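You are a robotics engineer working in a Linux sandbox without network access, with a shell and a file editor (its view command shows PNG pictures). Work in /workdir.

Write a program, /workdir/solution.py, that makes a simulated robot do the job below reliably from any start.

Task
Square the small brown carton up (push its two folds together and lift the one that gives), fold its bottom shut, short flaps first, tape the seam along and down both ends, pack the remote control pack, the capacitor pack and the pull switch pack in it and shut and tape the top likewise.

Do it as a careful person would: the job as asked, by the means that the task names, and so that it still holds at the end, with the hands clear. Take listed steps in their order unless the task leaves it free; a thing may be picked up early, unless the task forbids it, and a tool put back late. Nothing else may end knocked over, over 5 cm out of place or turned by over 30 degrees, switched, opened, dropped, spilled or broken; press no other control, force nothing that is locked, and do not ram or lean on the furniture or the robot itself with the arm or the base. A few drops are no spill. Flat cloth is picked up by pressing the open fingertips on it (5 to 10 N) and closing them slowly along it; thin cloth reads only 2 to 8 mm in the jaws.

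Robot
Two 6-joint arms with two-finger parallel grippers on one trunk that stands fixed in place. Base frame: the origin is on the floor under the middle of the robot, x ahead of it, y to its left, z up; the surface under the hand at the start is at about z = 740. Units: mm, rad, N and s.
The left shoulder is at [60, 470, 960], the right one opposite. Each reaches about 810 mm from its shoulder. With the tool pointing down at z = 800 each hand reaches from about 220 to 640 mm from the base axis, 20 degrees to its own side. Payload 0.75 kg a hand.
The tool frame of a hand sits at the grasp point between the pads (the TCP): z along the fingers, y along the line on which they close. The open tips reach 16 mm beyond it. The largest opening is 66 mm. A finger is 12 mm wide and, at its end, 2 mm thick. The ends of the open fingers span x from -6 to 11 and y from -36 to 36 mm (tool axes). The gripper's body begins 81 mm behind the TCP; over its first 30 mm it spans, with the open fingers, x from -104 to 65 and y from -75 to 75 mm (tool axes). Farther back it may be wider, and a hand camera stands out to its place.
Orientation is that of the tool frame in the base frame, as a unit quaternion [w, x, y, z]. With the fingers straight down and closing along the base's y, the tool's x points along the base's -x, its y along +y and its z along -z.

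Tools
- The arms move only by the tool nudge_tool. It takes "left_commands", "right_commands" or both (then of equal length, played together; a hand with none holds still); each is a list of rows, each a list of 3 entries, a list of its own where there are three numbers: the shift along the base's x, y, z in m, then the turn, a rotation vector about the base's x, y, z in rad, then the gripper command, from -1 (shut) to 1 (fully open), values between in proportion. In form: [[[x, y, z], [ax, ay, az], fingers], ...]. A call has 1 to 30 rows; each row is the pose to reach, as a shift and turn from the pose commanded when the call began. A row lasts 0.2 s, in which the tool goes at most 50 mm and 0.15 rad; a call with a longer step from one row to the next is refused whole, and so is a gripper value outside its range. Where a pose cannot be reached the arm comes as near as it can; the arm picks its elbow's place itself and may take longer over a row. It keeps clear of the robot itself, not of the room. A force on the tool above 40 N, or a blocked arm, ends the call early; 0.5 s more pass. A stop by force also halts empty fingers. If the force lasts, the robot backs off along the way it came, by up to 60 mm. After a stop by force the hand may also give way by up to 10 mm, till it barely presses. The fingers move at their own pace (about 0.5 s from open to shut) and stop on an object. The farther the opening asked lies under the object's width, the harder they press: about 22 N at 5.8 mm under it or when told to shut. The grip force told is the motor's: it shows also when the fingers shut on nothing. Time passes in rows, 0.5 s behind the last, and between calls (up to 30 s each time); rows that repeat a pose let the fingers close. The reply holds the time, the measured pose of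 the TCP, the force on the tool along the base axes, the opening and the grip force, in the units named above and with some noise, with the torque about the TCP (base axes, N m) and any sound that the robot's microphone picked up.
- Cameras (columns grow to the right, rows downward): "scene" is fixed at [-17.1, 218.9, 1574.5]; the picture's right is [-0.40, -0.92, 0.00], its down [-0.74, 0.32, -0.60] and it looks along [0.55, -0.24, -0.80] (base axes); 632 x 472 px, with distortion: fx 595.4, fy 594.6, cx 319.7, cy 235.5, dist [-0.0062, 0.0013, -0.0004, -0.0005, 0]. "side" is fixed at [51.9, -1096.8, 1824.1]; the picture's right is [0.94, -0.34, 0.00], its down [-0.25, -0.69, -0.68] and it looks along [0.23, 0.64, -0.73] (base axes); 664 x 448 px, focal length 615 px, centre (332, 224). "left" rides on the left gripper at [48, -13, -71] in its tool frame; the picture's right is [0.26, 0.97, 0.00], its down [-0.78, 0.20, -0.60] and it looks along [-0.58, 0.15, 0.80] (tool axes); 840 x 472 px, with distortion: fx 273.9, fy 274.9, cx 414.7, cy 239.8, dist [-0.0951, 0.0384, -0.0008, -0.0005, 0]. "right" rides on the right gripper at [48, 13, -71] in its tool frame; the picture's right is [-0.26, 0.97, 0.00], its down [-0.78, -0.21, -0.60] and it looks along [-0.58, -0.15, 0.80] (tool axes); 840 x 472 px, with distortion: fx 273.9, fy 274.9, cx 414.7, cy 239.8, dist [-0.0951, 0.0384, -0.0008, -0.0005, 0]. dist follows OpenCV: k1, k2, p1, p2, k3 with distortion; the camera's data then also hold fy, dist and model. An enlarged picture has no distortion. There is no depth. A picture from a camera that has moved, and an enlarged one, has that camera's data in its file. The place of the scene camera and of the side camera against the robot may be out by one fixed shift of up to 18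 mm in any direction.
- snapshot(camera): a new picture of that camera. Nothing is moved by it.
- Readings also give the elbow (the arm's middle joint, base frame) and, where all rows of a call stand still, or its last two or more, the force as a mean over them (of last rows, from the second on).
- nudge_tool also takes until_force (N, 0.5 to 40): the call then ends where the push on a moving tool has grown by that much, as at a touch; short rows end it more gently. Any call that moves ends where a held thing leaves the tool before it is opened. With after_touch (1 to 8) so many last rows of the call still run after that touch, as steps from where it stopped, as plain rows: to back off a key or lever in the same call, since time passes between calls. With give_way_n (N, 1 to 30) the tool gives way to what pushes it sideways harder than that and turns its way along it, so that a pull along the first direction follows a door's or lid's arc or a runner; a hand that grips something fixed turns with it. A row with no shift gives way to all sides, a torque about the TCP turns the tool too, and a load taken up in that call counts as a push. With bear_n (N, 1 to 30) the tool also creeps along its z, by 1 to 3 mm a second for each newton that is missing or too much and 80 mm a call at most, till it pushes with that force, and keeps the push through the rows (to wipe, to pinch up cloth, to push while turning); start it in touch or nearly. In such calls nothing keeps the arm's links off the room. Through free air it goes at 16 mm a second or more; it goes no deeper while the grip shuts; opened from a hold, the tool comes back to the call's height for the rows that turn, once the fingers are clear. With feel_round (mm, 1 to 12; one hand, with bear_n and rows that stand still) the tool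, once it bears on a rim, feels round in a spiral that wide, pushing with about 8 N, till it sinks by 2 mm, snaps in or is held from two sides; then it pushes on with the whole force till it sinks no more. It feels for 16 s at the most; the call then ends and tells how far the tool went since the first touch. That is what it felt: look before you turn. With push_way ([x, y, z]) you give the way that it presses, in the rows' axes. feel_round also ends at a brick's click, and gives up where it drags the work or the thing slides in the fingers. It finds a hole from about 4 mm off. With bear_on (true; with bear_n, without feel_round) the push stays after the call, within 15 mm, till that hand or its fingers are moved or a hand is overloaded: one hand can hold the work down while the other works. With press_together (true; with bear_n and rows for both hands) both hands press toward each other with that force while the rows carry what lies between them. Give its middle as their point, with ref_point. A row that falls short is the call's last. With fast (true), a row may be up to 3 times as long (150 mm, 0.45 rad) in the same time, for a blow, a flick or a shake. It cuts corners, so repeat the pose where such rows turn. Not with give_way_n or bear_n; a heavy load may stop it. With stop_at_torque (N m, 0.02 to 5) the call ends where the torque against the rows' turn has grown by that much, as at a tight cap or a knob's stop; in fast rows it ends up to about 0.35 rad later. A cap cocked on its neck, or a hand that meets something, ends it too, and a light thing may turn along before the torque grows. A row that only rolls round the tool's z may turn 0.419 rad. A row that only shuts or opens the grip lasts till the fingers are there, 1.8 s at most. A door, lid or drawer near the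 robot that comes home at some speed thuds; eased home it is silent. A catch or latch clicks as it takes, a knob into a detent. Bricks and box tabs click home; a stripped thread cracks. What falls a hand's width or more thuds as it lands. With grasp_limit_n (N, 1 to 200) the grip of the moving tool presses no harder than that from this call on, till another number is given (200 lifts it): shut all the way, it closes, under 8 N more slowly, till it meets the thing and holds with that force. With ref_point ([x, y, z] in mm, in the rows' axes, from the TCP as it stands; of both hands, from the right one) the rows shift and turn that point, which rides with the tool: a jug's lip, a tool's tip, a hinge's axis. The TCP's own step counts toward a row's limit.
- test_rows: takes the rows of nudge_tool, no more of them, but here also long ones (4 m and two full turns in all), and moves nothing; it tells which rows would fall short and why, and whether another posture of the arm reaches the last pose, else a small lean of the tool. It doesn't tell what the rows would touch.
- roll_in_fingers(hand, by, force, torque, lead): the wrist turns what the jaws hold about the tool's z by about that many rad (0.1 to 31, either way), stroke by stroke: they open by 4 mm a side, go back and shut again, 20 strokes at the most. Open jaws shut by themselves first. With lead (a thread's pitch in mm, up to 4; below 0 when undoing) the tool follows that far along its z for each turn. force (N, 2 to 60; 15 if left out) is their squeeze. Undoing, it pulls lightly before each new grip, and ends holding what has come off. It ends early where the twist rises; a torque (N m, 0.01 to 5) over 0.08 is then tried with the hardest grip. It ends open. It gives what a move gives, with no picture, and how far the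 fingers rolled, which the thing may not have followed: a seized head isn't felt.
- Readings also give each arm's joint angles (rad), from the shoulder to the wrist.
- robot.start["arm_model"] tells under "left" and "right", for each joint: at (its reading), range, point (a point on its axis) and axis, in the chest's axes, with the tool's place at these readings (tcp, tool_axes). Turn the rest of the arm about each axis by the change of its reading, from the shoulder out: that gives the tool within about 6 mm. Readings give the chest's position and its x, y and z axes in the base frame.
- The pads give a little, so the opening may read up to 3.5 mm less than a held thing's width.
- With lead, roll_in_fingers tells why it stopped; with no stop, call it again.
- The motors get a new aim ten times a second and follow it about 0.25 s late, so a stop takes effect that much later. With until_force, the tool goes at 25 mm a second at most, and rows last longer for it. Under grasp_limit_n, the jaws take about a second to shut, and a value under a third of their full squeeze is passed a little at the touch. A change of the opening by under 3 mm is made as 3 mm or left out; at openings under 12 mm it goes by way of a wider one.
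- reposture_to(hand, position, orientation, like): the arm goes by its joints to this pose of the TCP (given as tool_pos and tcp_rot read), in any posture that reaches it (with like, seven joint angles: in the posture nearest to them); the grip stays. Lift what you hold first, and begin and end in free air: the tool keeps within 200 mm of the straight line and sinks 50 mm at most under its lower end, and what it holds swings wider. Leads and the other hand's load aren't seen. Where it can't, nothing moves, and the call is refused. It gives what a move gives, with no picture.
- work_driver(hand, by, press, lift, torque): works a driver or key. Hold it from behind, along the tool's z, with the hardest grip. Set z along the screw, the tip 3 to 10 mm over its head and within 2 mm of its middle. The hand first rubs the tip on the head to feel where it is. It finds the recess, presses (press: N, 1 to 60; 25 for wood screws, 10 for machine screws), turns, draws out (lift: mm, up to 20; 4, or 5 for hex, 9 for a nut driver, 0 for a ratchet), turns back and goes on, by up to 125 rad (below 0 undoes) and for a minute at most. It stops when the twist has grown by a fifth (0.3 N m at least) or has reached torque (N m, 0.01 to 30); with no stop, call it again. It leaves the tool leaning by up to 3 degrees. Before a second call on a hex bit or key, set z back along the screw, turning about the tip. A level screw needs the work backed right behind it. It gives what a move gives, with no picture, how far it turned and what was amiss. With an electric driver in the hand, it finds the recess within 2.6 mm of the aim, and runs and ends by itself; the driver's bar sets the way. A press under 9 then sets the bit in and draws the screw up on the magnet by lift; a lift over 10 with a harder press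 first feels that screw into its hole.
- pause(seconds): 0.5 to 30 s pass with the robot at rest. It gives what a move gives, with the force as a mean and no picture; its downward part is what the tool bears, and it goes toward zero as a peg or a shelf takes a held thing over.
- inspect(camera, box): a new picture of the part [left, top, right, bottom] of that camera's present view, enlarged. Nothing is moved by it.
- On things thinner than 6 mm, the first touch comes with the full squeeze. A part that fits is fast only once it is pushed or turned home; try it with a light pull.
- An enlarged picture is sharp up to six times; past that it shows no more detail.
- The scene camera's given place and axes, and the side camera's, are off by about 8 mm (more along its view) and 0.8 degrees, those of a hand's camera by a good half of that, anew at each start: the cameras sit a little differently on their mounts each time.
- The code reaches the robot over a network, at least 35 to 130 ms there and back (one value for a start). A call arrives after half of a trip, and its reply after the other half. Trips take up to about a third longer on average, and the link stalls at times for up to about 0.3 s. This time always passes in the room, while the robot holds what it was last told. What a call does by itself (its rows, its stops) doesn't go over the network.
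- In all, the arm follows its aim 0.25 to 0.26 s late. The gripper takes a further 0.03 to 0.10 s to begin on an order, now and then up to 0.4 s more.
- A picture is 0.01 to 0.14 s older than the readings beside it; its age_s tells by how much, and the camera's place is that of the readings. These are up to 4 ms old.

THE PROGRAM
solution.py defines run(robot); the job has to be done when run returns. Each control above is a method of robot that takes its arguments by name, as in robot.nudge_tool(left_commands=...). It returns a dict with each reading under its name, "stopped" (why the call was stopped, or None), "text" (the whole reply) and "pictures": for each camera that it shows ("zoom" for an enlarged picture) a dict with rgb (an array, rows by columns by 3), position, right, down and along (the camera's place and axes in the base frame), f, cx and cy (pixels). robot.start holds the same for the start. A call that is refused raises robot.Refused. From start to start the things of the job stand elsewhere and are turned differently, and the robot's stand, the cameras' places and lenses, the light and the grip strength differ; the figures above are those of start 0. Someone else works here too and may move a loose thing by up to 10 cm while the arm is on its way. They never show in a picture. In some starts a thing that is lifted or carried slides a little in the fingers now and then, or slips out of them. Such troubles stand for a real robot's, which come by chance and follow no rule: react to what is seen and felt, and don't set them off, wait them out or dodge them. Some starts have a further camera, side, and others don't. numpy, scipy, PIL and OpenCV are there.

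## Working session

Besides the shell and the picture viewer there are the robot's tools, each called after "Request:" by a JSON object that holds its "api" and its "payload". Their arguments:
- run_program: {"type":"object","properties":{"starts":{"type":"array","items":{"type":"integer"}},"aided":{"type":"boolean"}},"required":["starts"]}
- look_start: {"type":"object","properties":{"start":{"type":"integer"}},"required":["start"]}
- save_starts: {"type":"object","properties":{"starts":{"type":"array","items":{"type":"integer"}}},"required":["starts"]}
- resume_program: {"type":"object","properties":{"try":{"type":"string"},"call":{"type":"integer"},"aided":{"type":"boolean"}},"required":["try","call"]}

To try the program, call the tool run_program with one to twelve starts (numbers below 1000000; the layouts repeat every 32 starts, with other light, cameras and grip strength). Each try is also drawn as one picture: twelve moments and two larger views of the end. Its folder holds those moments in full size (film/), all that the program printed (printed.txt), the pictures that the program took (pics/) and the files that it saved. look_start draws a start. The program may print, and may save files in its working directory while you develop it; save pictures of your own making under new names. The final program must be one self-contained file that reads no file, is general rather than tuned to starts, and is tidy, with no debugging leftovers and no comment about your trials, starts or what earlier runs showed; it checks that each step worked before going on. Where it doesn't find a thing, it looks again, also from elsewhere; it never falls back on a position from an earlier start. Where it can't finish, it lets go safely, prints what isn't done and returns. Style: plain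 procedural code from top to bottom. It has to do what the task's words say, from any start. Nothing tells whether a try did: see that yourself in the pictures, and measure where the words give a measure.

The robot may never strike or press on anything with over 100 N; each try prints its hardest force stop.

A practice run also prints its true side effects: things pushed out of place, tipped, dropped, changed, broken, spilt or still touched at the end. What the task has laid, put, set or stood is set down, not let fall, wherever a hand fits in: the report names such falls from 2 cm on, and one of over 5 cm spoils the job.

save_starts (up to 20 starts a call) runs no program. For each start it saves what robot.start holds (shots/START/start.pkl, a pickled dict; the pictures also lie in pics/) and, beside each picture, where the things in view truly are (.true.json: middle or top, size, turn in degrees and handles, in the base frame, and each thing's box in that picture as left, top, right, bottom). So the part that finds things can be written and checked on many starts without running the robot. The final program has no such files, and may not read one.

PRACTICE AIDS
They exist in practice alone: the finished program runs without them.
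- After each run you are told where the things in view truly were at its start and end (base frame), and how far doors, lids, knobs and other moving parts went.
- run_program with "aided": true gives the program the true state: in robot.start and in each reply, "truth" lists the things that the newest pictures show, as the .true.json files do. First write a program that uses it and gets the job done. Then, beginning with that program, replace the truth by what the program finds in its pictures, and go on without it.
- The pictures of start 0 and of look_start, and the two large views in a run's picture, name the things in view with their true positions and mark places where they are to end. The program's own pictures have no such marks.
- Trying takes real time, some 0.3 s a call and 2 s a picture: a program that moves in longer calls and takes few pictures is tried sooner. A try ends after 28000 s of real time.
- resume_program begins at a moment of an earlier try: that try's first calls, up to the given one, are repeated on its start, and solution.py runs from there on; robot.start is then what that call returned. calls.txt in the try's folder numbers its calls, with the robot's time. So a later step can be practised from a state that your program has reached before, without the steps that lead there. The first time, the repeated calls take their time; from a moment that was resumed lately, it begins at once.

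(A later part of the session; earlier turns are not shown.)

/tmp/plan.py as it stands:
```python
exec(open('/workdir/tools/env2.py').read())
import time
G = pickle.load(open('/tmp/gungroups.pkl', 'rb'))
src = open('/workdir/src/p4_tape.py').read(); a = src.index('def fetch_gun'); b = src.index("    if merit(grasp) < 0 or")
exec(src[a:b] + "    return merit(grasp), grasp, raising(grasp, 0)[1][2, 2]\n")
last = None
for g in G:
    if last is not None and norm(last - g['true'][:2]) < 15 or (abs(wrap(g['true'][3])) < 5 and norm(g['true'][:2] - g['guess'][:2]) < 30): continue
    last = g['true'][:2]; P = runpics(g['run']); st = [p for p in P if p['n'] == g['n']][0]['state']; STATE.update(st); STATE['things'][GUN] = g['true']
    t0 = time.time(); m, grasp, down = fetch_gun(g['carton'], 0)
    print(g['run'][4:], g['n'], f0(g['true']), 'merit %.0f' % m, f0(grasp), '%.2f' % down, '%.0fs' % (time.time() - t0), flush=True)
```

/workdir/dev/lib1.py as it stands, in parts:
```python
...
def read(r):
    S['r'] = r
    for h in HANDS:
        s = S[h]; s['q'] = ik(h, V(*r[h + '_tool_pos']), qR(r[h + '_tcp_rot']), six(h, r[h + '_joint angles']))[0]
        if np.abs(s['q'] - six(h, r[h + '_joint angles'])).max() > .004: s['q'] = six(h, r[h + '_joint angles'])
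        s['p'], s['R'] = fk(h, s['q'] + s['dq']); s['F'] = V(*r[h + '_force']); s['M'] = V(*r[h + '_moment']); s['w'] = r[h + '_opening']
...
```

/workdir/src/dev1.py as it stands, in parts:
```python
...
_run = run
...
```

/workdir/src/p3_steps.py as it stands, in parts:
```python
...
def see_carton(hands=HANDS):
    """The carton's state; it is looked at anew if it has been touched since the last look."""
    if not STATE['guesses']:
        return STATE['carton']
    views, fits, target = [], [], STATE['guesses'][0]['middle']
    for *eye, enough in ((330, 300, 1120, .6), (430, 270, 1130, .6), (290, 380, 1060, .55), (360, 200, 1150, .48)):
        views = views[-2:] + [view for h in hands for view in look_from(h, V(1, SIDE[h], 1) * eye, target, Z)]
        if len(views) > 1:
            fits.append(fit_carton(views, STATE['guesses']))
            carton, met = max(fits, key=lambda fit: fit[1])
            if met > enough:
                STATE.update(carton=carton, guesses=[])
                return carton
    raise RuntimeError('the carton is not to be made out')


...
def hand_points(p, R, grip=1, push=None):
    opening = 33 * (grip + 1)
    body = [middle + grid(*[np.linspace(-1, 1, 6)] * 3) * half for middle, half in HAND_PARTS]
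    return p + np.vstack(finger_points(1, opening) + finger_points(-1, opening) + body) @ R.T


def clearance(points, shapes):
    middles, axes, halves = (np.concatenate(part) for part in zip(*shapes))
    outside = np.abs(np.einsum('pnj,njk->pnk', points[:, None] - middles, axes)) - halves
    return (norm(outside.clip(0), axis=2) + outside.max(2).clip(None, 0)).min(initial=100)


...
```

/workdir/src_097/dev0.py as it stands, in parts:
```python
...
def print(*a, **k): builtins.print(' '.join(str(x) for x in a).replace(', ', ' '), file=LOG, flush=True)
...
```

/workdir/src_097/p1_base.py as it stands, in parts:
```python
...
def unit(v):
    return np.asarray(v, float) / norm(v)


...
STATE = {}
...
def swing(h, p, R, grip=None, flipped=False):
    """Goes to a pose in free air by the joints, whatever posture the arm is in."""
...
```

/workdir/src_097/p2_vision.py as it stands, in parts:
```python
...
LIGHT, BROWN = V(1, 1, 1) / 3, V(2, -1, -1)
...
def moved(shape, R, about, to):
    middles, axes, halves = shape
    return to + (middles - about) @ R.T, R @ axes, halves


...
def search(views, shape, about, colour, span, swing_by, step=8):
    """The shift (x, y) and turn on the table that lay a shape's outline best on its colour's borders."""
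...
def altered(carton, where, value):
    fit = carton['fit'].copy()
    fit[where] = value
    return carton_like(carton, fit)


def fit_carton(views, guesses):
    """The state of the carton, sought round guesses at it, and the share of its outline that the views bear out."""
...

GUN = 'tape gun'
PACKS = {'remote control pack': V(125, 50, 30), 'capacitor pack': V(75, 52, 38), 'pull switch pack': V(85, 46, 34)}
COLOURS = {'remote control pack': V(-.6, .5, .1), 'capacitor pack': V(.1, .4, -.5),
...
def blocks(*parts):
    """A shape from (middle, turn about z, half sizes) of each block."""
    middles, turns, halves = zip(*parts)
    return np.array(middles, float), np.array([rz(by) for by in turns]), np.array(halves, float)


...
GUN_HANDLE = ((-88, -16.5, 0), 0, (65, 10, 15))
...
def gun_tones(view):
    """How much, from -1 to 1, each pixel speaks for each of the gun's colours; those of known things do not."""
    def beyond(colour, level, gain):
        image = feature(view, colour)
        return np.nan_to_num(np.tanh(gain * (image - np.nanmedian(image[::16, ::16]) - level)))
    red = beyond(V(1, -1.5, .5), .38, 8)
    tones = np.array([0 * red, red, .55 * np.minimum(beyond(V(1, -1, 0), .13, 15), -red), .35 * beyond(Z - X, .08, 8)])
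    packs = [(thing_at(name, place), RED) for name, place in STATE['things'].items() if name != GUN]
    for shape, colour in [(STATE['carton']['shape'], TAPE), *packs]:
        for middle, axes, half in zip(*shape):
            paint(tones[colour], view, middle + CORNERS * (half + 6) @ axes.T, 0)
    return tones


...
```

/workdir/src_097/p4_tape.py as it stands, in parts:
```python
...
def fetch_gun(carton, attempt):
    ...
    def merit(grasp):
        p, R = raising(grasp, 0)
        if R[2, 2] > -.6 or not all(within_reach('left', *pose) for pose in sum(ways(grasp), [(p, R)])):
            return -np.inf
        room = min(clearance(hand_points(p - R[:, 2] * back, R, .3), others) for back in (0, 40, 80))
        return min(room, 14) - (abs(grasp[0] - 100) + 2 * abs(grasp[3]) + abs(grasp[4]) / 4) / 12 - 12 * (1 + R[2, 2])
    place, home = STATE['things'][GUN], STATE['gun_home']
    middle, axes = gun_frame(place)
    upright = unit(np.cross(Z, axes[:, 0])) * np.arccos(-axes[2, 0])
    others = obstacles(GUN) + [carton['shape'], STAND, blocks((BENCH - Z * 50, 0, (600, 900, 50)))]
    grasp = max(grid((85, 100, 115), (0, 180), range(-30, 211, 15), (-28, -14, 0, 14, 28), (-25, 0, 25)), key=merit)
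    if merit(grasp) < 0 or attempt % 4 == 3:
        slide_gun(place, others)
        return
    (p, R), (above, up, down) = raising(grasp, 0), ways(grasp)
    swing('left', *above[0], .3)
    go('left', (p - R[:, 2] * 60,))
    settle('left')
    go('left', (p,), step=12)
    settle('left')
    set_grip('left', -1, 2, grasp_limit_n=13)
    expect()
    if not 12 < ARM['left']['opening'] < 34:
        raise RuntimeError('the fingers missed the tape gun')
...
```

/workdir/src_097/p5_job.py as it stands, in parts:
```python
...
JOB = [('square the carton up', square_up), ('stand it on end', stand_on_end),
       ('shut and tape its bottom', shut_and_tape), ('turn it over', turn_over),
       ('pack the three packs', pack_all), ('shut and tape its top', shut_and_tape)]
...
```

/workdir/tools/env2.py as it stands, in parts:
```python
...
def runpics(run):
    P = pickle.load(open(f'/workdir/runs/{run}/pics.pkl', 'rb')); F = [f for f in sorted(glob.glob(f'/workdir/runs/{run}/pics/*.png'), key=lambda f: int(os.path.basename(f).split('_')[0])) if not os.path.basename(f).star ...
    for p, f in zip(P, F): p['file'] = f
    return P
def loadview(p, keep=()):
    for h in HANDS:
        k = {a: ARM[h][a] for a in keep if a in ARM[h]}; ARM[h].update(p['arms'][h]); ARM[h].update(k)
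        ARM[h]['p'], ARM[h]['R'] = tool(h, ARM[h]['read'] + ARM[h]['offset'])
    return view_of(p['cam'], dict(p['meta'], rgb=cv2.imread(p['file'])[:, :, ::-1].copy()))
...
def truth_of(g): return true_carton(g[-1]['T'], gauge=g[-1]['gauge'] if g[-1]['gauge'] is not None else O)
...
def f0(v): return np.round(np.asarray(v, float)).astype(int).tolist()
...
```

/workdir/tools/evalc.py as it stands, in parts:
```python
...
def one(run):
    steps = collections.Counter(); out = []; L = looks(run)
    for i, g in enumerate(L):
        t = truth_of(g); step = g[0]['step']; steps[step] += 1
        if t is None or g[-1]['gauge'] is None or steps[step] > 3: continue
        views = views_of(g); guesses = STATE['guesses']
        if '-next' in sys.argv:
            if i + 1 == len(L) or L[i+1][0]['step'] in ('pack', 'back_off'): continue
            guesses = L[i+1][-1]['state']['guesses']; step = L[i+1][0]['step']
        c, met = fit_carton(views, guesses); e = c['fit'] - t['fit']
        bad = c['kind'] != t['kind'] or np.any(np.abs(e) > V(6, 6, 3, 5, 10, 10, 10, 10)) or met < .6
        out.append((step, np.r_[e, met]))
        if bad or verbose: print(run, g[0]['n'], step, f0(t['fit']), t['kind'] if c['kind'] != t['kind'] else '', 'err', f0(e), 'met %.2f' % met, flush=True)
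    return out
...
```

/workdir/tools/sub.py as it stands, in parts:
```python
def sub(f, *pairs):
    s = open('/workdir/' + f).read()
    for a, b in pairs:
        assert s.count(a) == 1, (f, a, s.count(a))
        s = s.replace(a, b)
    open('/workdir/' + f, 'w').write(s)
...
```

View /workdir/view/a.png

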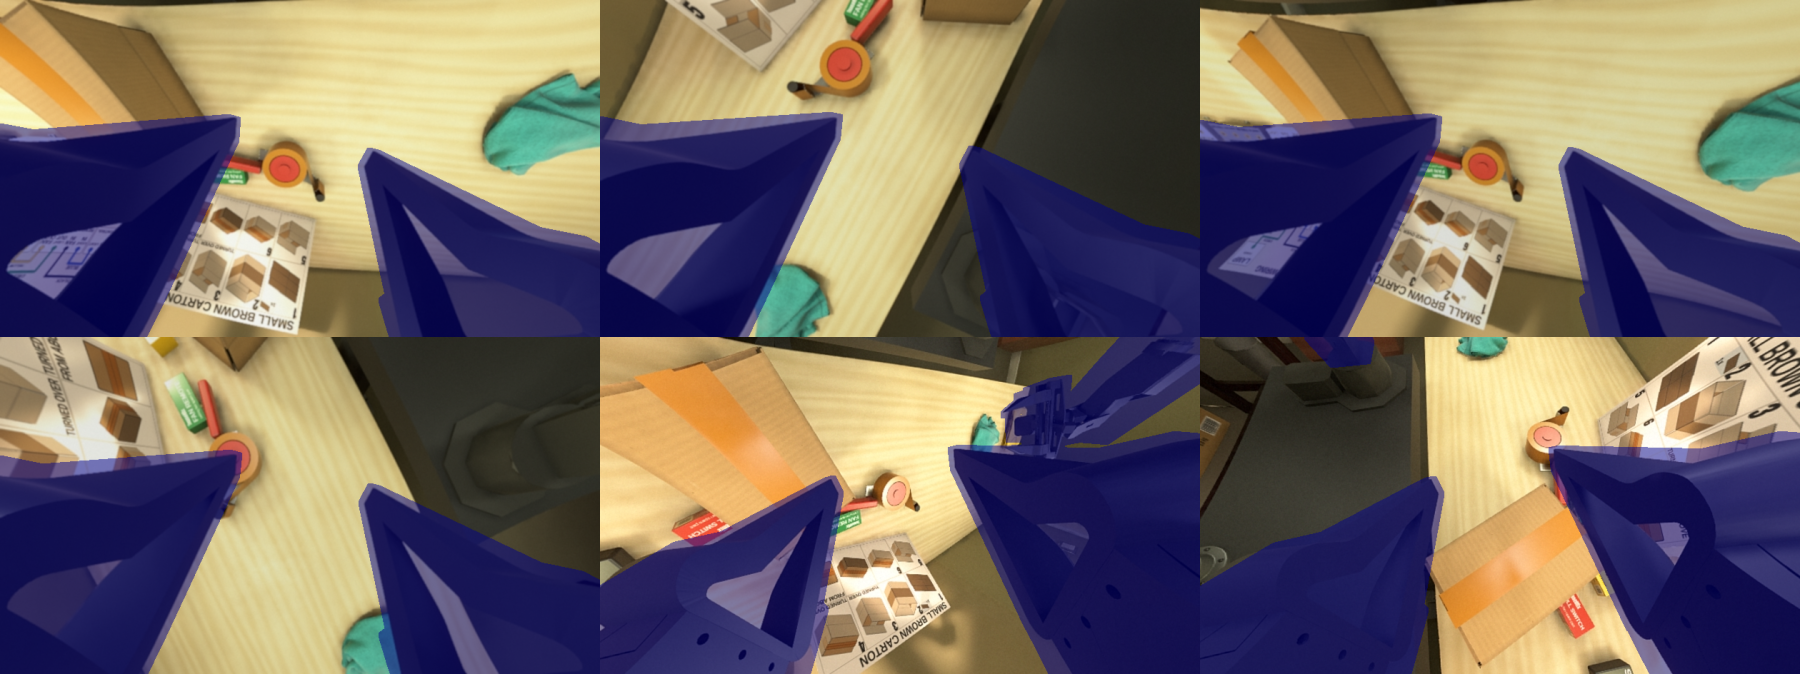

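```bash
cd /workdir; python3 - <<'E'
exec(open('/workdir/tools/sub.py').read())
sub('src/p2_vision.py',
("for name, place in STATE['things'].items() if name != GUN]\n    for shape, colour", "for name, place in STATE['things'].items() if name == RED_PACK]\n    for shape, colour"),
("GUN = 'tape gun'\n", "GUN, RED_PACK = 'tape gun', 'pull switch pack'\n"))
sub('src/p3_steps.py',
("    views, fits, target = [], [], STATE['guesses'][0]['middle']\n", "    views, fits, likeliest = [], [], STATE['guesses'][0]\n    target = likeliest['middle']\n"),
("            fits.append(fit_carton(views, STATE['guesses']))\n",
 """            guesses = STATE['guesses']
            if len(fits) > 1:
                knocked_by = search(views, likeliest['shape'], target, BROWN, 240, 75, 12)
                guesses = guesses + [altered(likeliest, slice(3), likeliest['fit'][:3] + knocked_by)]
            fits.append(fit_carton(views, guesses))
"""))
sub('src/p4_tape.py',
("""        room = min(clearance(hand_points(p - R[:, 2] * back, R, .3), others) for back in (0, 40, 80))
        return min(room, 14) -""", """        hand = np.vstack([hand_points(p - R[:, 2] * back, R, .5) for back in (0, 20, 40, 80)])
        room = min(clearance(hand, others), 3 * clearance(hand, [handle]) - 9, 14)
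        return room -"""),
("    upright = unit(np.cross(Z, axes[:, 0])) * np.arccos(-axes[2, 0])\n", "    handle, upright = moved(blocks(GUN_HANDLE), axes, O, middle), unit(np.cross(Z, axes[:, 0])) * np.arccos(-axes[2, 0])\n"),
("swing('left', *above[0], .3)", "swing('left', *above[0], .5)"))
E
awk 'length>120{print FILENAME": "FNR}' src/p[0-9]_*.py
cat > /tmp/lost.py <<'E'
exec(open('/workdir/tools/env2.py').read())
import time
for run in ('097_start13', '097_start21'):
    P = [p for p in runpics(run) if p['tag'] == 'carton'][-8:]
    STATE.update(P[-1]['state']); queue = list(P)
    def look_from(h, *a): return [loadview(queue.pop(0))]
    t0 = time.time(); c = see_carton(); print(f0(c['fit']), 'true', f0(truth_of(P)['fit']), len(queue), round(time.time() - t0))
E
python3 /tmp/lost.py; python3 /tmp/plan.py | awk '{print}' | grep -v "merit 1[2-4]"
```

```text
[424, -167, -7, 91, 85, 89, 83, 89] true [422, -168, -7, 91, 90, 91, 90, 91] 2 4
[446, -134, 21, 88, 85, 90, 82, 90] true [447, -136, 20, 90, 90, 90, 90, 90] 2 4
start10 243 [305, 130, 47, -90, -20] merit -inf [85, 0, -30, -28, -25] -0.59 0s
start10 258 [361, 82, 36, 0, 0] merit -2 [100, 180, 180, 0, 0] -1.00 8s
start10 339 [385, 139, 52, 0, 0] merit -2 [100, 0, 180, 0, 0] -1.00 9s
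start10 568 [405, 116, 47, 0, 0] merit 9 [100, 0, 210, 14, 0] -0.84 8s
start10 650 [479, 276, -8, -90, -20] merit -inf [85, 0, -30, -28, -25] -0.59 0s
start10 827 [336, 97, 55, 0, 0] merit 11 [85, 0, 210, 0, 0] -0.87 9s
start13 244 [377, 214, 79, -90, 49] merit 1 [85, 0, 135, -14, 0] -0.68 5s
start13 309 [312, 472, 33, -90, -20] merit -inf [85, 0, -30, -28, -25] -0.59 0s
start13 406 [369, 109, 73, 270, -20] merit -inf [85, 0, -30, -28, -25] -0.59 0s
start2 261 [351, 189, 115, -90, 49] merit -0 [115, 180, 105, -14, 0] -0.87 5s
start21 503 [288, 206, 43, 176, -5] merit 5 [85, 180, -30, 14, 0] -0.89 8s
start98 232 [353, 232, 56, -90, 49] merit 11 [100, 0, 90, 0, 0] -0.75 4s
start98 254 [302, 167, 54, -90, -20] merit -inf [85, 0, -30, -28, -25] -0.59 0s
start98 280 [287, 146, 54, -90, -20] merit -inf [85, 0, -30, -28, -25] -0.59 0s
start53 560 [380, 183, 79, -90, 48] merit 11 [100, 0, 105, 0, 0] -0.72 4s
start74 483 [477, 146, 95, 0, 0] merit 3 [85, 0, 195, 0, 0] -0.97 4s
```

```bash
cd /workdir; python3 tools/dry2.py 3 2>&1 | head -1; rm -rf src_098; cp -r src src_098; cat src/p[0-9]_*.py > solution.py; cp solution.py final_098.py; python3 -m pyflakes solution.py 2>&1 | head; grep -c DEV solution.py; wc -l solution.py
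```

```text
3 time 903 pics 56 turn  tape None  T[333  20  41] [330  10]10.0r30/7/0/10 [330  10]12.0r22/0/0/12 [330  10]12.0r22/0/0/-20 T[354   0  42]
python3.13: No module named pyflakes
0
1984 solution.py
```

Request:
{"api": "run_program", "payload": {"starts": [129,131,132,135,136,137]}}

```text
start 129: the program ran to its end; ended at 1033 s after 535 calls; force stops 0; side effects: none; picture: runs/098_start129/film.png
truly, at the start (base frame, mm): small brown carton middle [330.0, 6.0, 742.0], turned -69.0 degrees; remote control pack middle [558.0, -69.0, 755.0], turned -88.0 degrees; small brown carton inside top [288.0, -11.0, 818.0], turned -69.0 degrees; capacitor pack middle [568.0, -230.0, 759.0], turned -74.0 degrees; pull switch pack middle [455.0, -309.0, 757.0], turned -99.0 degrees; small brown carton left wall middle [317.0, 38.0, 748.0], turned to 2.0 degrees (shut 90.0, open 0.0); small brown carton left top flap middle [396.0, 69.0, 748.0], turned to 0.0 degrees (shut 90.0, open 0.0); small brown carton front top flap middle [412.0, 38.0, 742.0], turned to 0.0 degrees (shut 90.0, open 0.0); small brown carton left bottom flap middle [238.0, 7.0, 748.0], turned to 0.0 degrees (shut 90.0, open 0.0); small brown carton front bottom flap middle [247.0, -27.0, 742.0], turned to 0.0 degrees (shut 90.0, open 0.0); small brown carton back wall middle [385.0, -134.0, 751.0], turned to 178.0 degrees (shut 90.0, open 0.0); small brown carton back top flap middle [467.0, -101.0, 751.0], turned to 0.0 degrees (shut 90.0, open 0.0); small brown carton back bottom flap middle [302.0, -166.0, 751.0], turned to 0.0 degrees (shut 90.0, open 0.0); red tape gun middle [406.0, 301.0, 769.0], turned 13.0 degrees; carton leaflet middle [731.0, 47.0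, 873.0], turned -94.0 degrees; blue plug middle [604.0, -508.0, 746.0], turned 179.0 degrees
truly, at the end (base frame, mm): small brown carton middle [406.0, -54.0, 792.0], turned -139.0 degrees; remote control pack middle [394.0, -7.0, 762.0], turned -141.0 degrees; small brown carton inside top [356.0, 4.0, 748.0], turned -139.0 degrees; capacitor pack middle [377.0, 64.0, 766.0], turned -139.0 degrees; pull switch pack middle [306.0, 9.0, 764.0], turned -139.0 degrees; red tape gun middle [398.0, 301.0, 769.0], turned 13.0 degrees; small brown carton left top flap middle [411.0, 51.0, 839.0], turned to 90.0 degrees (shut 90.0, open 0.0); small brown carton right top flap middle [298.0, -44.0, 839.0], turned to 90.0 degrees (shut 90.0, open 0.0); small brown carton back top flap middle [328.0, 32.0, 843.0], turned to 90.3 degrees (shut 90.0, open 0.0); small brown carton left wall middle [439.0, 77.0, 792.0], turned to 88.7 degrees (shut 90.0, open 0.0); small brown carton back wall middle [303.0, 60.0, 792.0], turned to 91.3 degrees (shut 90.0, open 0.0); small brown carton front top flap middle [381.0, -25.0, 843.0], turned to 90.3 degrees (shut 90.0, open 0.0); small brown carton right wall middle [270.0, -70.0, 792.0], turned to 88.7 degrees (shut 90.0, open 0.0); small brown carton left bottom flap middle [411.0, 51.0, 745.0], turned to 89.7 degrees (shut 90.0, open 0.0); small brown carton back bottom flap middle [328.0, 32.0, 742.0], turned to 90.0 degrees (shut 90.0, open 0.0); small brown carton front bottom flap middle [381.0, -25.0, 742.0], turned to 90.0 degrees (shut 90.0, open 0.0)
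truly, parts that move: small brown carton left wall turns from 90 (shut) to 0 (open) degrees: 2 at the start, 2 to 135 on the way, 88.7 at the end; small brown carton left top flap turns from 90 (shut) to 0 (open) degrees: 0 at the start, -3 to 134.4 on the way, 90 at the end; small brown carton front top flap turns from 90 (shut) to 0 (open) degrees: 0 at the start, -133.1 to 90.3 on the way, 90.3 at the end; small brown carton left bottom flap turns from 90 (shut) to 0 (open) degrees: 0 at the start, -0.2 to 141.7 on the way, 89.7 at the end; small brown carton front bottom flap turns from 90 (shut) to 0 (open) degrees: 0 at the start, 0 to 90.3 on the way, 90 at the end; small brown carton back wall turns from 90 (shut) to 0 (open) degrees: 178 at the start, 45 to 178 on the way, 91.3 at the end; small brown carton back top flap turns from 90 (shut) to 0 (open) degrees: 0 at the start, -129.1 to 90.4 on the way, 90.3 at the end; small brown carton back bottom flap turns from 90 (shut) to 0 (open) degrees: 0 at the start, 0 to 90.3 on the way, 90 at the end
While trying to pack the pull switch pack: the fingers missed the pull switch pack

start 131: the program ran to its end; ended at 1381 s after 730 calls; force stops 0; side effects: none; picture: runs/098_start131/film.png
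truly, at the start (base frame, mm): remote control pack middle [608.0, -100.0, 755.0], turned -98.0 degrees; small brown carton inside top [348.0, 59.0, 818.0], turned -94.0 degrees; capacitor pack middle [630.0, -277.0, 759.0], turned -101.0 degrees; pull switch pack middle [512.0, -262.0, 757.0], turned -91.0 degrees; small brown carton left bottom flap middle [310.0, 97.0, 748.0], turned to 0.0 degrees (shut 90.0, open 0.0); small brown carton left wall middle [395.0, 91.0, 748.0], turned to 2.0 degrees (shut 90.0, open 0.0); small brown carton front bottom flap middle [304.0, 62.0, 742.0], turned to 0.0 degrees (shut 90.0, open 0.0); small brown carton left top flap middle [480.0, 85.0, 748.0], turned to 0.0 degrees (shut 90.0, open 0.0); small brown carton front top flap middle [481.0, 50.0, 742.0], turned to 0.0 degrees (shut 90.0, open 0.0); red tape gun middle [453.0, 317.0, 769.0], turned -1.0 degrees; small brown carton back bottom flap middle [294.0, -88.0, 751.0], turned to 0.0 degrees (shut 90.0, open 0.0); small brown carton back wall middle [382.0, -94.0, 751.0], turned to 178.0 degrees (shut 90.0, open 0.0); small brown carton right bottom flap middle [295.0, -123.0, 744.0], turned to -0.0 degrees (shut 90.0, open 0.0); small brown carton back top flap middle [471.0, -100.0, 751.0], turned to 0.0 degrees (shut 90.0, open 0.0); small brown carton right wall middle [380.0, -129.0, 744.0], turned to 2.0 degrees (shut 90.0, open 0.0); small brown carton right top flap middle [465.0, -135.0, 744.0], turned to -0.0 degrees (shut 90.0, open 0.0)
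truly, at the end (base frame, mm): small brown carton middle [415.0, -67.0, 792.0], turned -140.0 degrees; remote control pack middle [399.0, -22.0, 762.0], turned -145.0 degrees; small brown carton inside top [365.0, -8.0, 748.0], turned -140.0 degrees; capacitor pack middle [387.0, 52.0, 766.0], turned -140.0 degrees; pull switch pack middle [313.0, -1.0, 764.0], turned -141.0 degrees; red tape gun middle [450.0, 316.0, 769.0], turned -1.0 degrees; small brown carton right top flap middle [307.0, -56.0, 839.0], turned to 90.0 degrees (shut 90.0, open 0.0); small brown carton front top flap middle [390.0, -37.0, 843.0], turned to 90.3 degrees (shut 90.0, open 0.0); small brown carton right wall middle [279.0, -81.0, 792.0], turned to 88.9 degrees (shut 90.0, open 0.0); small brown carton left top flap middle [421.0, 38.0, 839.0], turned to 90.0 degrees (shut 90.0, open 0.0); small brown carton back top flap middle [338.0, 20.0, 843.0], turned to 90.3 degrees (shut 90.0, open 0.0); small brown carton back wall middle [313.0, 49.0, 792.0], turned to 91.1 degrees (shut 90.0, open 0.0); small brown carton left wall middle [449.0, 64.0, 792.0], turned to 88.9 degrees (shut 90.0, open 0.0); small brown carton front bottom flap middle [390.0, -37.0, 742.0], turned to 90.0 degrees (shut 90.0, open 0.0); small brown carton left bottom flap middle [421.0, 38.0, 745.0], turned to 89.7 degrees (shut 90.0, open 0.0); small brown carton back bottom flap middle [338.0, 20.0, 742.0], turned to 90.0 degrees (shut 90.0, open 0.0)
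truly, parts that move: small brown carton left bottom flap turns from 90 (shut) to 0 (open) degrees: 0 at the start, 0 to 140.5 on the way, 89.7 at the end; small brown carton left wall turns from 90 (shut) to 0 (open) degrees: 2 at the start, 2 to 135 on the way, 88.9 at the end; small brown carton front bottom flap turns from 90 (shut) to 0 (open) degrees: 0 at the start, 0 to 90.5 on the way, 90 at the end; small brown carton left top flap turns from 90 (shut) to 0 (open) degrees: 0 at the start, -2.9 to 134.4 on the way, 90 at the end; small brown carton front top flap turns from 90 (shut) to 0 (open) degrees: 0 at the start, -135.6 to 90.4 on the way, 90.3 at the end; small brown carton back bottom flap turns from 90 (shut) to 0 (open) degrees: 0 at the start, 0 to 90.5 on the way, 90 at the end; small brown carton back wall turns from 90 (shut) to 0 (open) degrees: 178 at the start, 45 to 178 on the way, 91.1 at the end; small brown carton right bottom flap turns from 90 (shut) to 0 (open) degrees: -0 at the start, -1.8 to 140.5 on the way, 89.7 at the end
While trying to tape the seam: an arm was stopped: stopped in row 8 (left hand): the held thing left the tool; the commanded pose is now the measured one

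start 132: the program ran to its end; ended at 913 s after 481 calls; force stops 0; side effects: none; picture: runs/098_start132/film.png
truly, at the start (base frame, mm): remote control pack middle [602.0, -57.0, 755.0], turned -100.0 degrees; small brown carton inside top [368.0, 72.0, 818.0], turned -87.0 degrees; capacitor pack middle [609.0, -261.0, 759.0], turned -67.0 degrees; pull switch pack middle [466.0, -301.0, 757.0], turned -80.0 degrees; small brown carton back bottom flap middle [332.0, -81.0, 751.0], turned to 0.0 degrees (shut 90.0, open 0.0); small brown carton back wall middle [421.0, -76.0, 751.0], turned to 178.0 degrees (shut 90.0, open 0.0); small brown carton left bottom flap middle [326.0, 104.0, 748.0], turned to 0.0 degrees (shut 90.0, open 0.0); small brown carton back top flap middle [510.0, -71.0, 751.0], turned to 0.0 degrees (shut 90.0, open 0.0); small brown carton left wall middle [411.0, 109.0, 748.0], turned to 2.0 degrees (shut 90.0, open 0.0); small brown carton front bottom flap middle [324.0, 69.0, 742.0], turned to 0.0 degrees (shut 90.0, open 0.0); small brown carton left top flap middle [496.0, 114.0, 748.0], turned to 0.0 degrees (shut 90.0, open 0.0); red tape gun middle [409.0, 312.0, 769.0], turned 16.0 degrees; small brown carton front top flap middle [501.0, 79.0, 742.0], turned to 0.0 degrees (shut 90.0, open 0.0); blue plug middle [604.0, -508.0, 746.0], turned 179.0 degrees
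truly, at the end (base frame, mm): small brown carton middle [403.0, -59.0, 792.0], turned -138.0 degrees; remote control pack middle [395.0, -10.0, 762.0], turned -138.0 degrees; capacitor pack middle [371.0, 58.0, 766.0], turned -135.0 degrees; pull switch pack middle [302.0, 4.0, 764.0], turned -135.0 degrees; red tape gun middle [405.0, 314.0, 769.0], turned 17.0 degrees; small brown carton right top flap middle [296.0, -51.0, 839.0], turned to 90.0 degrees (shut 90.0, open 0.0); small brown carton left top flap middle [407.0, 46.0, 839.0], turned to 90.0 degrees (shut 90.0, open 0.0); small brown carton back top flap middle [325.0, 26.0, 843.0], turned to 90.3 degrees (shut 90.0, open 0.0); small brown carton front top flap middle [378.0, -30.0, 843.0], turned to 90.3 degrees (shut 90.0, open 0.0); small brown carton right wall middle [268.0, -76.0, 792.0], turned to 89.1 degrees (shut 90.0, open 0.0); small brown carton back wall middle [300.0, 55.0, 792.0], turned to 90.9 degrees (shut 90.0, open 0.0); small brown carton left wall middle [435.0, 72.0, 792.0], turned to 89.1 degrees (shut 90.0, open 0.0); small brown carton left bottom flap middle [407.0, 46.0, 745.0], turned to 89.7 degrees (shut 90.0, open 0.0); small brown carton back bottom flap middle [325.0, 26.0, 742.0], turned to 90.0 degrees (shut 90.0, open 0.0); small brown carton front bottom flap middle [378.0, -30.0, 742.0], turned to 90.0 degrees (shut 90.0, open 0.0); blue plug middle [604.0, -508.0, 746.0], turned 179.0 degrees
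truly, parts that move: small brown carton back bottom flap turns from 90 (shut) to 0 (open) degrees: 0 at the start, 0 to 90.4 on the way, 90 at the end; small brown carton back wall turns from 90 (shut) to 0 (open) degrees: 178 at the start, 45 to 178 on the way, 90.9 at the end; small brown carton left bottom flap turns from 90 (shut) to 0 (open) degrees: 0 at the start, 0 to 140.5 on the way, 89.7 at the end; small brown carton back top flap turns from 90 (shut) to 0 (open) degrees: 0 at the start, -129.5 to 90.4 on the way, 90.3 at the end; small brown carton left wall turns from 90 (shut) to 0 (open) degrees: 2 at the start, 2 to 135 on the way, 89.1 at the end; small brown carton front bottom flap turns from 90 (shut) to 0 (open) degrees: 0 at the start, 0 to 90.4 on the way, 90 at the end; small brown carton left top flap turns from 90 (shut) to 0 (open) degrees: 0 at the start, -4.2 to 134.4 on the way, 90 at the end; small brown carton front top flap turns from 90 (shut) to 0 (open) degrees: 0 at the start, -133.4 to 90.3 on the way, 90.3 at the end

start 135: the program ran to its end; ended at 855 s after 511 calls; force stops 0; side effects: capacitor pack was dropped, not set down; capacitor pack was let fall 6 cm into its place; picture: runs/098_start135/film.png
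truly, at the start (base frame, mm): small brown carton middle [332.0, 122.0, 742.0], turned -79.0 degrees; remote control pack middle [564.0, 16.0, 755.0], turned -88.0 degrees; small brown carton inside top [288.0, 114.0, 818.0], turned -79.0 degrees; capacitor pack middle [598.0, -169.0, 759.0], turned -100.0 degrees; pull switch pack middle [490.0, -164.0, 757.0], turned -102.0 degrees; small brown carton right wall middle [366.0, -60.0, 744.0], turned to 2.0 degrees (shut 90.0, open 0.0); small brown carton right bottom flap middle [283.0, -75.0, 744.0], turned to -0.0 degrees (shut 90.0, open 0.0); small brown carton back wall middle [360.0, -25.0, 751.0], turned to 178.0 degrees (shut 90.0, open 0.0); small brown carton back bottom flap middle [272.0, -41.0, 751.0], turned to 0.0 degrees (shut 90.0, open 0.0); small brown carton left top flap middle [409.0, 172.0, 748.0], turned to 0.0 degrees (shut 90.0, open 0.0); small brown carton left wall middle [326.0, 157.0, 748.0], turned to 2.0 degrees (shut 90.0, open 0.0); small brown carton right top flap middle [450.0, -44.0, 744.0], turned to -0.0 degrees (shut 90.0, open 0.0); small brown carton front top flap middle [419.0, 138.0, 742.0], turned to 0.0 degrees (shut 90.0, open 0.0); small brown carton back top flap middle [447.0, -9.0, 751.0], turned to 0.0 degrees (shut 90.0, open 0.0); small brown carton left bottom flap middle [242.0, 141.0, 748.0], turned to 0.0 degrees (shut 90.0, open 0.0); small brown carton front bottom flap middle [245.0, 106.0, 742.0], turned to 0.0 degrees (shut 90.0, open 0.0)
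truly, at the end (base frame, mm): small brown carton middle [381.0, 12.0, 792.0], turned -91.0 degrees; remote control pack middle [329.0, -12.0, 762.0], turned -97.0 degrees; small brown carton inside top [304.0, 13.0, 748.0], turned -91.0 degrees; capacitor pack middle [574.0, -181.0, 777.0], turned 82.0 degrees; pull switch pack middle [490.0, -164.0, 757.0], turned -102.0 degrees; small brown carton left top flap middle [307.0, 125.0, 877.0], turned to -1.4 degrees (shut 90.0, open 0.0); small brown carton right top flap middle [302.0, -100.0, 877.0], turned to -0.9 degrees (shut 90.0, open 0.0); red tape gun middle [429.0, 412.0, 769.0], turned 18.0 degrees; small brown carton left wall middle [307.0, 124.0, 792.0], turned to 89.3 degrees (shut 90.0, open 0.0); small brown carton right wall middle [302.0, -99.0, 792.0], turned to 89.3 degrees (shut 90.0, open 0.0); small brown carton left bottom flap middle [306.0, 86.0, 746.0], turned to 89.9 degrees (shut 90.0, open 0.0); small brown carton front top flap middle [419.0, 11.0, 850.0], turned to -78.9 degrees (shut 90.0, open 0.0); small brown carton back top flap middle [190.0, 14.0, 852.0], turned to -76.1 degrees (shut 90.0, open 0.0); small brown carton right bottom flap middle [302.0, -61.0, 746.0], turned to 89.9 degrees (shut 90.0, open 0.0); small brown carton back wall middle [227.0, 14.0, 792.0], turned to 90.7 degrees (shut 90.0, open 0.0); blue plug middle [604.0, -408.0, 746.0], turned 179.0 degrees
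truly, parts that move: small brown carton right wall turns from 90 (shut) to 0 (open) degrees: 2 at the start, 2 to 135 on the way, 89.3 at the end; small brown carton right bottom flap turns from 90 (shut) to 0 (open) degrees: -0 at the start, -2.8 to 141.4 on the way, 89.9 at the end; small brown carton back wall turns from 90 (shut) to 0 (open) degrees: 178 at the start, 45 to 178 on the way, 90.7 at the end; small brown carton back bottom flap turns from 90 (shut) to 0 (open) degrees: 0 at the start, 0 to 90.4 on the way, 90.2 at the end; small brown carton left top flap turns from 90 (shut) to 0 (open) degrees: 0 at the start, -2 to 0 on the way, -1.4 at the end; small brown carton left wall turns from 90 (shut) to 0 (open) degrees: 2 at the start, 2 to 135 on the way, 89.3 at the end; small brown carton right top flap turns from 90 (shut) to 0 (open) degrees: -0 at the start, -4.5 to -0 on the way, -0.9 at the end; small brown carton front top flap turns from 90 (shut) to 0 (open) degrees: 0 at the start, -133.7 to 1.9 on the way, -78.9 at the end
While trying to pack the capacitor pack: an arm was stopped: stopped in row 6 (right hand): the held thing left the tool; the commanded pose is now the measured one
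While trying to pack the capacitor pack: the right arm cannot reach [ 553. -233.  950.]
While trying to pack the capacitor pack: the right arm cannot reach [ 551. -230.  950.]
While trying to pack the capacitor pack: the right arm cannot reach [ 551. -230.  950.]
While trying to pack the capacitor pack: the right arm cannot reach [ 551. -230.  950.]
While trying to pack the capacitor pack: the right arm cannot reach [ 551. -230.  950.]
While trying to pack the capacitor pack: the right arm cannot reach [ 551. -230.  950.]
While trying to pack the capacitor pack: the right arm cannot reach [ 551. -230.  950.]
While trying to pack the capacitor pack: the right arm cannot reach [ 551. -230.  950.]
Stopped: could not pack the capacitor pack. Not done: pack the three packs, shut and tape its top.

start 136: the program ran to its end; ended at 325 s after 188 calls; force stops 0; side effects: none; picture: runs/098_start136/film.png
truly, at the start (base frame, mm): small brown carton middle [417.0, 63.0, 742.0], turned -98.0 degrees; remote control pack middle [571.0, -67.0, 755.0], turned -87.0 degrees; small brown carton inside top [373.0, 69.0, 818.0], turned -98.0 degrees; capacitor pack middle [565.0, -237.0, 759.0], turned -79.0 degrees; pull switch pack middle [446.0, -290.0, 757.0], turned -82.0 degrees; small brown carton right wall middle [391.0, -120.0, 744.0], turned to 2.0 degrees (shut 90.0, open 0.0); small brown carton back wall middle [396.0, -85.0, 751.0], turned to 178.0 degrees (shut 90.0, open 0.0); small brown carton right bottom flap middle [307.0, -108.0, 744.0], turned to -0.0 degrees (shut 90.0, open 0.0); small brown carton right top flap middle [476.0, -131.0, 744.0], turned to -0.0 degrees (shut 90.0, open 0.0); small brown carton back bottom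 flap middle [308.0, -73.0, 751.0], turned to 0.0 degrees (shut 90.0, open 0.0); small brown carton back top flap middle [484.0, -97.0, 751.0], turned to 0.0 degrees (shut 90.0, open 0.0); small brown carton left bottom flap middle [337.0, 110.0, 748.0], turned to 0.0 degrees (shut 90.0, open 0.0); small brown carton front bottom flap middle [329.0, 76.0, 742.0], turned to 0.0 degrees (shut 90.0, open 0.0); small brown carton left wall middle [421.0, 98.0, 748.0], turned to 2.0 degrees (shut 90.0, open 0.0); small brown carton left top flap middle [506.0, 87.0, 748.0], turned to 0.0 degrees (shut 90.0, open 0.0); small brown carton front top flap middle [505.0, 51.0, 742.0], turned to 0.0 degrees (shut 90.0, open 0.0)
truly, at the end (base frame, mm): small brown carton middle [314.0, 80.0, 742.0], turned -84.0 degrees; remote control pack middle [571.0, -67.0, 755.0], turned -87.0 degrees; small brown carton inside top [270.0, 75.0, 818.0], turned -84.0 degrees; capacitor pack middle [565.0, -237.0, 759.0], turned -79.0 degrees; pull switch pack middle [446.0, -290.0, 757.0], turned -82.0 degrees; red tape gun middle [424.0, 331.0, 769.0], turned 0.0 degrees; small brown carton left top flap middle [395.0, 124.0, 748.0], turned to 0.0 degrees (shut 90.0, open 0.0); small brown carton left wall middle [310.0, 115.0, 748.0], turned to 2.0 degrees (shut 90.0, open 0.0); small brown carton right wall middle [334.0, -104.0, 744.0], turned to 2.0 degrees (shut 90.0, open 0.0); small brown carton right bottom flap middle [249.0, -113.0, 744.0], turned to 0.0 degrees (shut 90.0, open 0.0); small brown carton right top flap middle [418.0, -95.0, 744.0], turned to -0.0 degrees (shut 90.0, open 0.0); small brown carton back wall middle [330.0, -69.0, 751.0], turned to 178.0 degrees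 (shut 90.0, open 0.0); small brown carton left bottom flap middle [226.0, 106.0, 748.0], turned to 0.0 degrees (shut 90.0, open 0.0); small brown carton front top flap middle [402.0, 90.0, 742.0], turned to 0.0 degrees (shut 90.0, open 0.0); small brown carton back bottom flap middle [241.0, -78.0, 751.0], turned to 0.0 degrees (shut 90.0, open 0.0); small brown carton back top flap middle [418.0, -60.0, 751.0], turned to 0.0 degrees (shut 90.0, open 0.0)
truly, parts that move: small brown carton right wall turns from 90 (shut) to 0 (open) degrees: 2 at the start, 2 to 2.2 on the way, 2 at the end; small brown carton back wall turns from 90 (shut) to 0 (open) degrees: 178 at the start, 177.8 to 178 on the way, 178 at the end; small brown carton right bottom flap turns from 90 (shut) to 0 (open) degrees: -0 at the start, -0 to -0 on the way, 0 at the end; small brown carton right top flap turns from 90 (shut) to 0 (open) degrees: -0 at the start, -0 to -0 on the way, -0 at the end; small brown carton back bottom flap turns from 90 (shut) to 0 (open) degrees: 0 at the start, 0 to 0 on the way, 0 at the end; small brown carton back top flap turns from 90 (shut) to 0 (open) degrees: 0 at the start, 0 to 0 on the way, 0 at the end; small brown carton left bottom flap turns from 90 (shut) to 0 (open) degrees: 0 at the start, 0 to 0 on the way, 0 at the end; small brown carton front bottom flap turns from 90 (shut) to 0 (open) degrees: 0 at the start, 0 to 0 on the way, 0 at the end
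While trying to square the carton up: the fold did not give
While trying to square the carton up: the fold did not give
While trying to square the carton up: the fold did not give
While trying to square the carton up: the fold did not give
While trying to square the carton up: an arm was stopped: stopped in row 5 (right hand): the arm was blocked (hand on something outside); the commanded pose is now the measured one
While trying to square the carton up: an arm was stopped: stopped in row 5 (right hand): the arm was blocked (hand on something outside); the commanded pose is now the measured one
Stopped: could not square the carton up. Not done: square the carton up, stand it on end, shut and tape its bottom, turn it over, pack the three packs, shut and tape its top.

start 137: the program ran to its end; ended at 915 s after 478 calls; force stops 0; side effects: none; picture: runs/098_start137/film.png
truly, at the start (base frame, mm): small brown carton middle [325.0, 56.0, 742.0], turned -99.0 degrees; remote control pack middle [562.0, -74.0, 755.0], turned -103.0 degrees; small brown carton inside top [281.0, 63.0, 818.0], turned -99.0 degrees; capacitor pack middle [568.0, -217.0, 759.0], turned -89.0 degrees; pull switch pack middle [481.0, -212.0, 757.0], turned -90.0 degrees; small brown carton left wall middle [331.0, 91.0, 748.0], turned to 2.0 degrees (shut 90.0, open 0.0); small brown carton left bottom flap middle [247.0, 104.0, 748.0], turned to 0.0 degrees (shut 90.0, open 0.0); small brown carton left top flap middle [415.0, 78.0, 748.0], turned to 0.0 degrees (shut 90.0, open 0.0); small brown carton front bottom flap middle [238.0, 70.0, 742.0], turned to 0.0 degrees (shut 90.0, open 0.0); small brown carton front top flap middle [413.0, 43.0, 742.0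], turned to 0.0 degrees (shut 90.0, open 0.0); small brown carton back wall middle [303.0, -92.0, 751.0], turned to 178.0 degrees (shut 90.0, open 0.0); small brown carton right wall middle [297.0, -127.0, 744.0], turned to 2.0 degrees (shut 90.0, open 0.0); small brown carton back top flap middle [390.0, -105.0, 751.0], turned to 0.0 degrees (shut 90.0, open 0.0); small brown carton right top flap middle [381.0, -139.0, 744.0], turned to -0.0 degrees (shut 90.0, open 0.0); small brown carton back bottom flap middle [215.0, -78.0, 751.0], turned to 0.0 degrees (shut 90.0, open 0.0); small brown carton right bottom flap middle [213.0, -114.0, 744.0], turned to -0.0 degrees (shut 90.0, open 0.0)
truly, at the end (base frame, mm): small brown carton middle [395.0, -55.0, 792.0], turned -140.0 degrees; remote control pack middle [387.0, -6.0, 762.0], turned -140.0 degrees; small brown carton inside top [346.0, 4.0, 748.0], turned -140.0 degrees; capacitor pack middle [371.0, 66.0, 766.0], turned -138.0 degrees; pull switch pack middle [299.0, 12.0, 764.0], turned -139.0 degrees; red tape gun middle [394.0, 351.0, 769.0], turned 19.0 degrees; small brown carton right top flap middle [288.0, -43.0, 839.0], turned to 90.0 degrees (shut 90.0, open 0.0); small brown carton left top flap middle [402.0, 50.0, 839.0], turned to 90.0 degrees (shut 90.0, open 0.0); small brown carton front top flap middle [371.0, -25.0, 843.0], turned to 90.3 degrees (shut 90.0, open 0.0); small brown carton back top flap middle [320.0, 33.0, 843.0], turned to 90.3 degrees (shut 90.0, open 0.0); small brown carton right wall middle [259.0, -67.0, 792.0], turned to 89.1 degrees (shut 90.0, open 0.0); small brown carton back wall middle [296.0, 62.0, 792.0], turned to 90.9 degrees (shut 90.0, open 0.0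); small brown carton left wall middle [432.0, 75.0, 792.0], turned to 89.1 degrees (shut 90.0, open 0.0); small brown carton left bottom flap middle [402.0, 50.0, 745.0], turned to 89.7 degrees (shut 90.0, open 0.0); small brown carton front bottom flap middle [371.0, -25.0, 742.0], turned to 90.0 degrees (shut 90.0, open 0.0); small brown carton back bottom flap middle [320.0, 33.0, 742.0], turned to 90.0 degrees (shut 90.0, open 0.0)
truly, parts that move: small brown carton left wall turns from 90 (shut) to 0 (open) degrees: 2 at the start, 2 to 135 on the way, 89.1 at the end; small brown carton left bottom flap turns from 90 (shut) to 0 (open) degrees: 0 at the start, -2.5 to 141.4 on the way, 89.7 at the end; small brown carton left top flap turns from 90 (shut) to 0 (open) degrees: 0 at the start, -4.8 to 134.5 on the way, 90 at the end; small brown carton front bottom flap turns from 90 (shut) to 0 (open) degrees: 0 at the start, 0 to 90.4 on the way, 90 at the end; small brown carton front top flap turns from 90 (shut) to 0 (open) degrees: 0 at the start, -133.4 to 90.3 on the way, 90.3 at the end; small brown carton back wall turns from 90 (shut) to 0 (open) degrees: 178 at the start, 45 to 178 on the way, 90.9 at the end; small brown carton right wall turns from 90 (shut) to 0 (open) degrees: 2 at the start, 2 to 135 on the way, 89.1 at the end; small brown carton back top flap turns from 90 (shut) to 0 (open) degrees: 0 at the start, -128.9 to 90.4 on the way, 90.3 at the end
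```

```bash
cd /workdir; ls runs/098_start136; sed -n 55,125p runs/098_start136/calls.txt | cut -c1-170
```

```text
calls.txt
film
film.png
pics
printed.txt
solution.py
55 96.7 s snapshot
56 97.9 s nudge_tool
57 99.9 s reposture_to
58 100.0 s snapshot
59 101.9 s nudge_tool
60 104.6 s reposture_to
61 105.8 s nudge_tool
62 108.0 s reposture_to
63 109.4 s nudge_tool
64 110.3 s nudge_tool
65 111.7 s nudge_tool
66 113.3 s nudge_tool
67 115.0 s nudge_tool
68 118.2 s nudge_tool
69 119.1 s reposture_to
70 119.9 s reposture_to
71 123.7 s nudge_tool
72 127.7 s nudge_tool
73 128.9 s nudge_tool
74 131.3 s reposture_to
75 131.4 s snapshot
76 132.6 s nudge_tool
77 134.7 s reposture_to
78 134.8 s snapshot
79 138.5 s nudge_tool
80 141.1 s reposture_to
81 142.3 s nudge_tool
82 144.5 s reposture_to
83 145.9 s nudge_tool
84 146.7 s nudge_tool
85 148.1 s nudge_tool
86 149.8 s nudge_tool
87 151.4 s nudge_tool
88 154.7 s nudge_tool
89 155.5 s reposture_to
90 156.3 s reposture_to
91 160.1 s nudge_tool
92 164.1 s nudge_tool
93 165.5 s nudge_tool
94 167.8 s reposture_to
95 167.9 s snapshot
96 169.2 s nudge_tool
97 171.2 s reposture_to
98 171.3 s snapshot
99 175.3 s nudge_tool
100 177.8 s reposture_to
101 179.1 s nudge_tool
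102 181.3 s reposture_to
103 182.7 s nudge_tool
104 183.5 s nudge_tool
105 184.9 s nudge_tool
106 186.6 s nudge_tool
107 188.2 s nudge_tool
108 191.4 s nudge_tool
109 192.3 s reposture_to
110 193.1 s reposture_to
111 196.9 s nudge_tool
112 200.8 s nudge_tool
113 202.0 s nudge_tool
114 204.3 s reposture_to
115 204.4 s snapshot
116 205.6 s nudge_tool
117 207.7 s reposture_to
118 207.8 s snapshot
119 211.3 s nudge_tool
120 213.8 s reposture_to
121 215.0 s nudge_tool
122 217.3 s reposture_to
123 218.7 s nudge_tool
124 219.5 s nudge_tool
125 220.9 s nudge_tool
```

View /workdir/runs/098_start136/film.png

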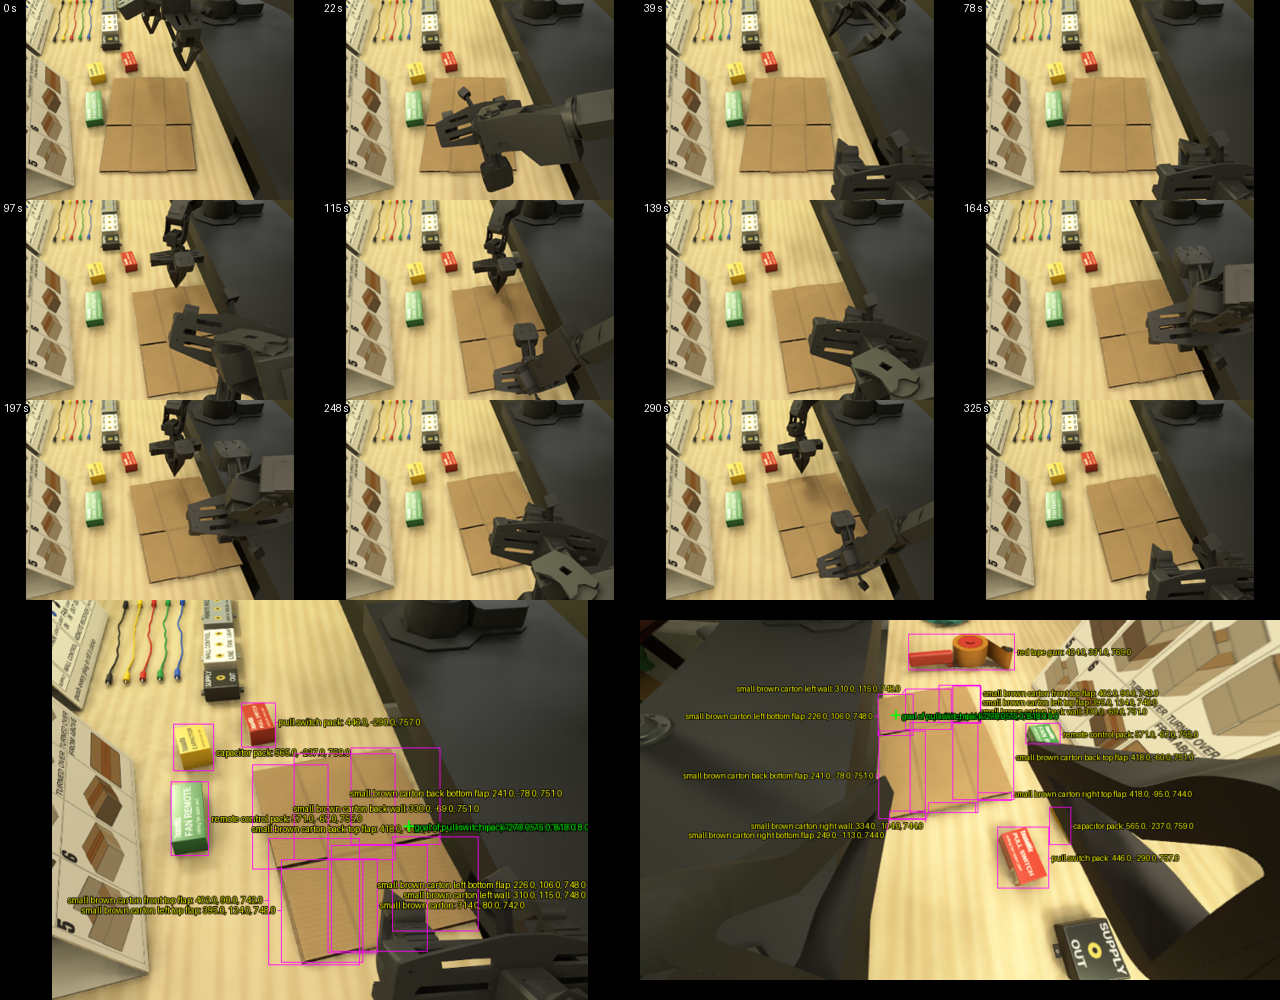

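```bash
cd /workdir; cat > src/x6.py <<'E'
def main(robot):
    del JOB[1:]
    _run(robot)
E
tools/b.sh src/dev1.py src/x6.py; grep -c "did not give" runs/09[0-7]*/log.txt | grep -v ":0"; ls runs | wc -l
```

```text
ok
181
```

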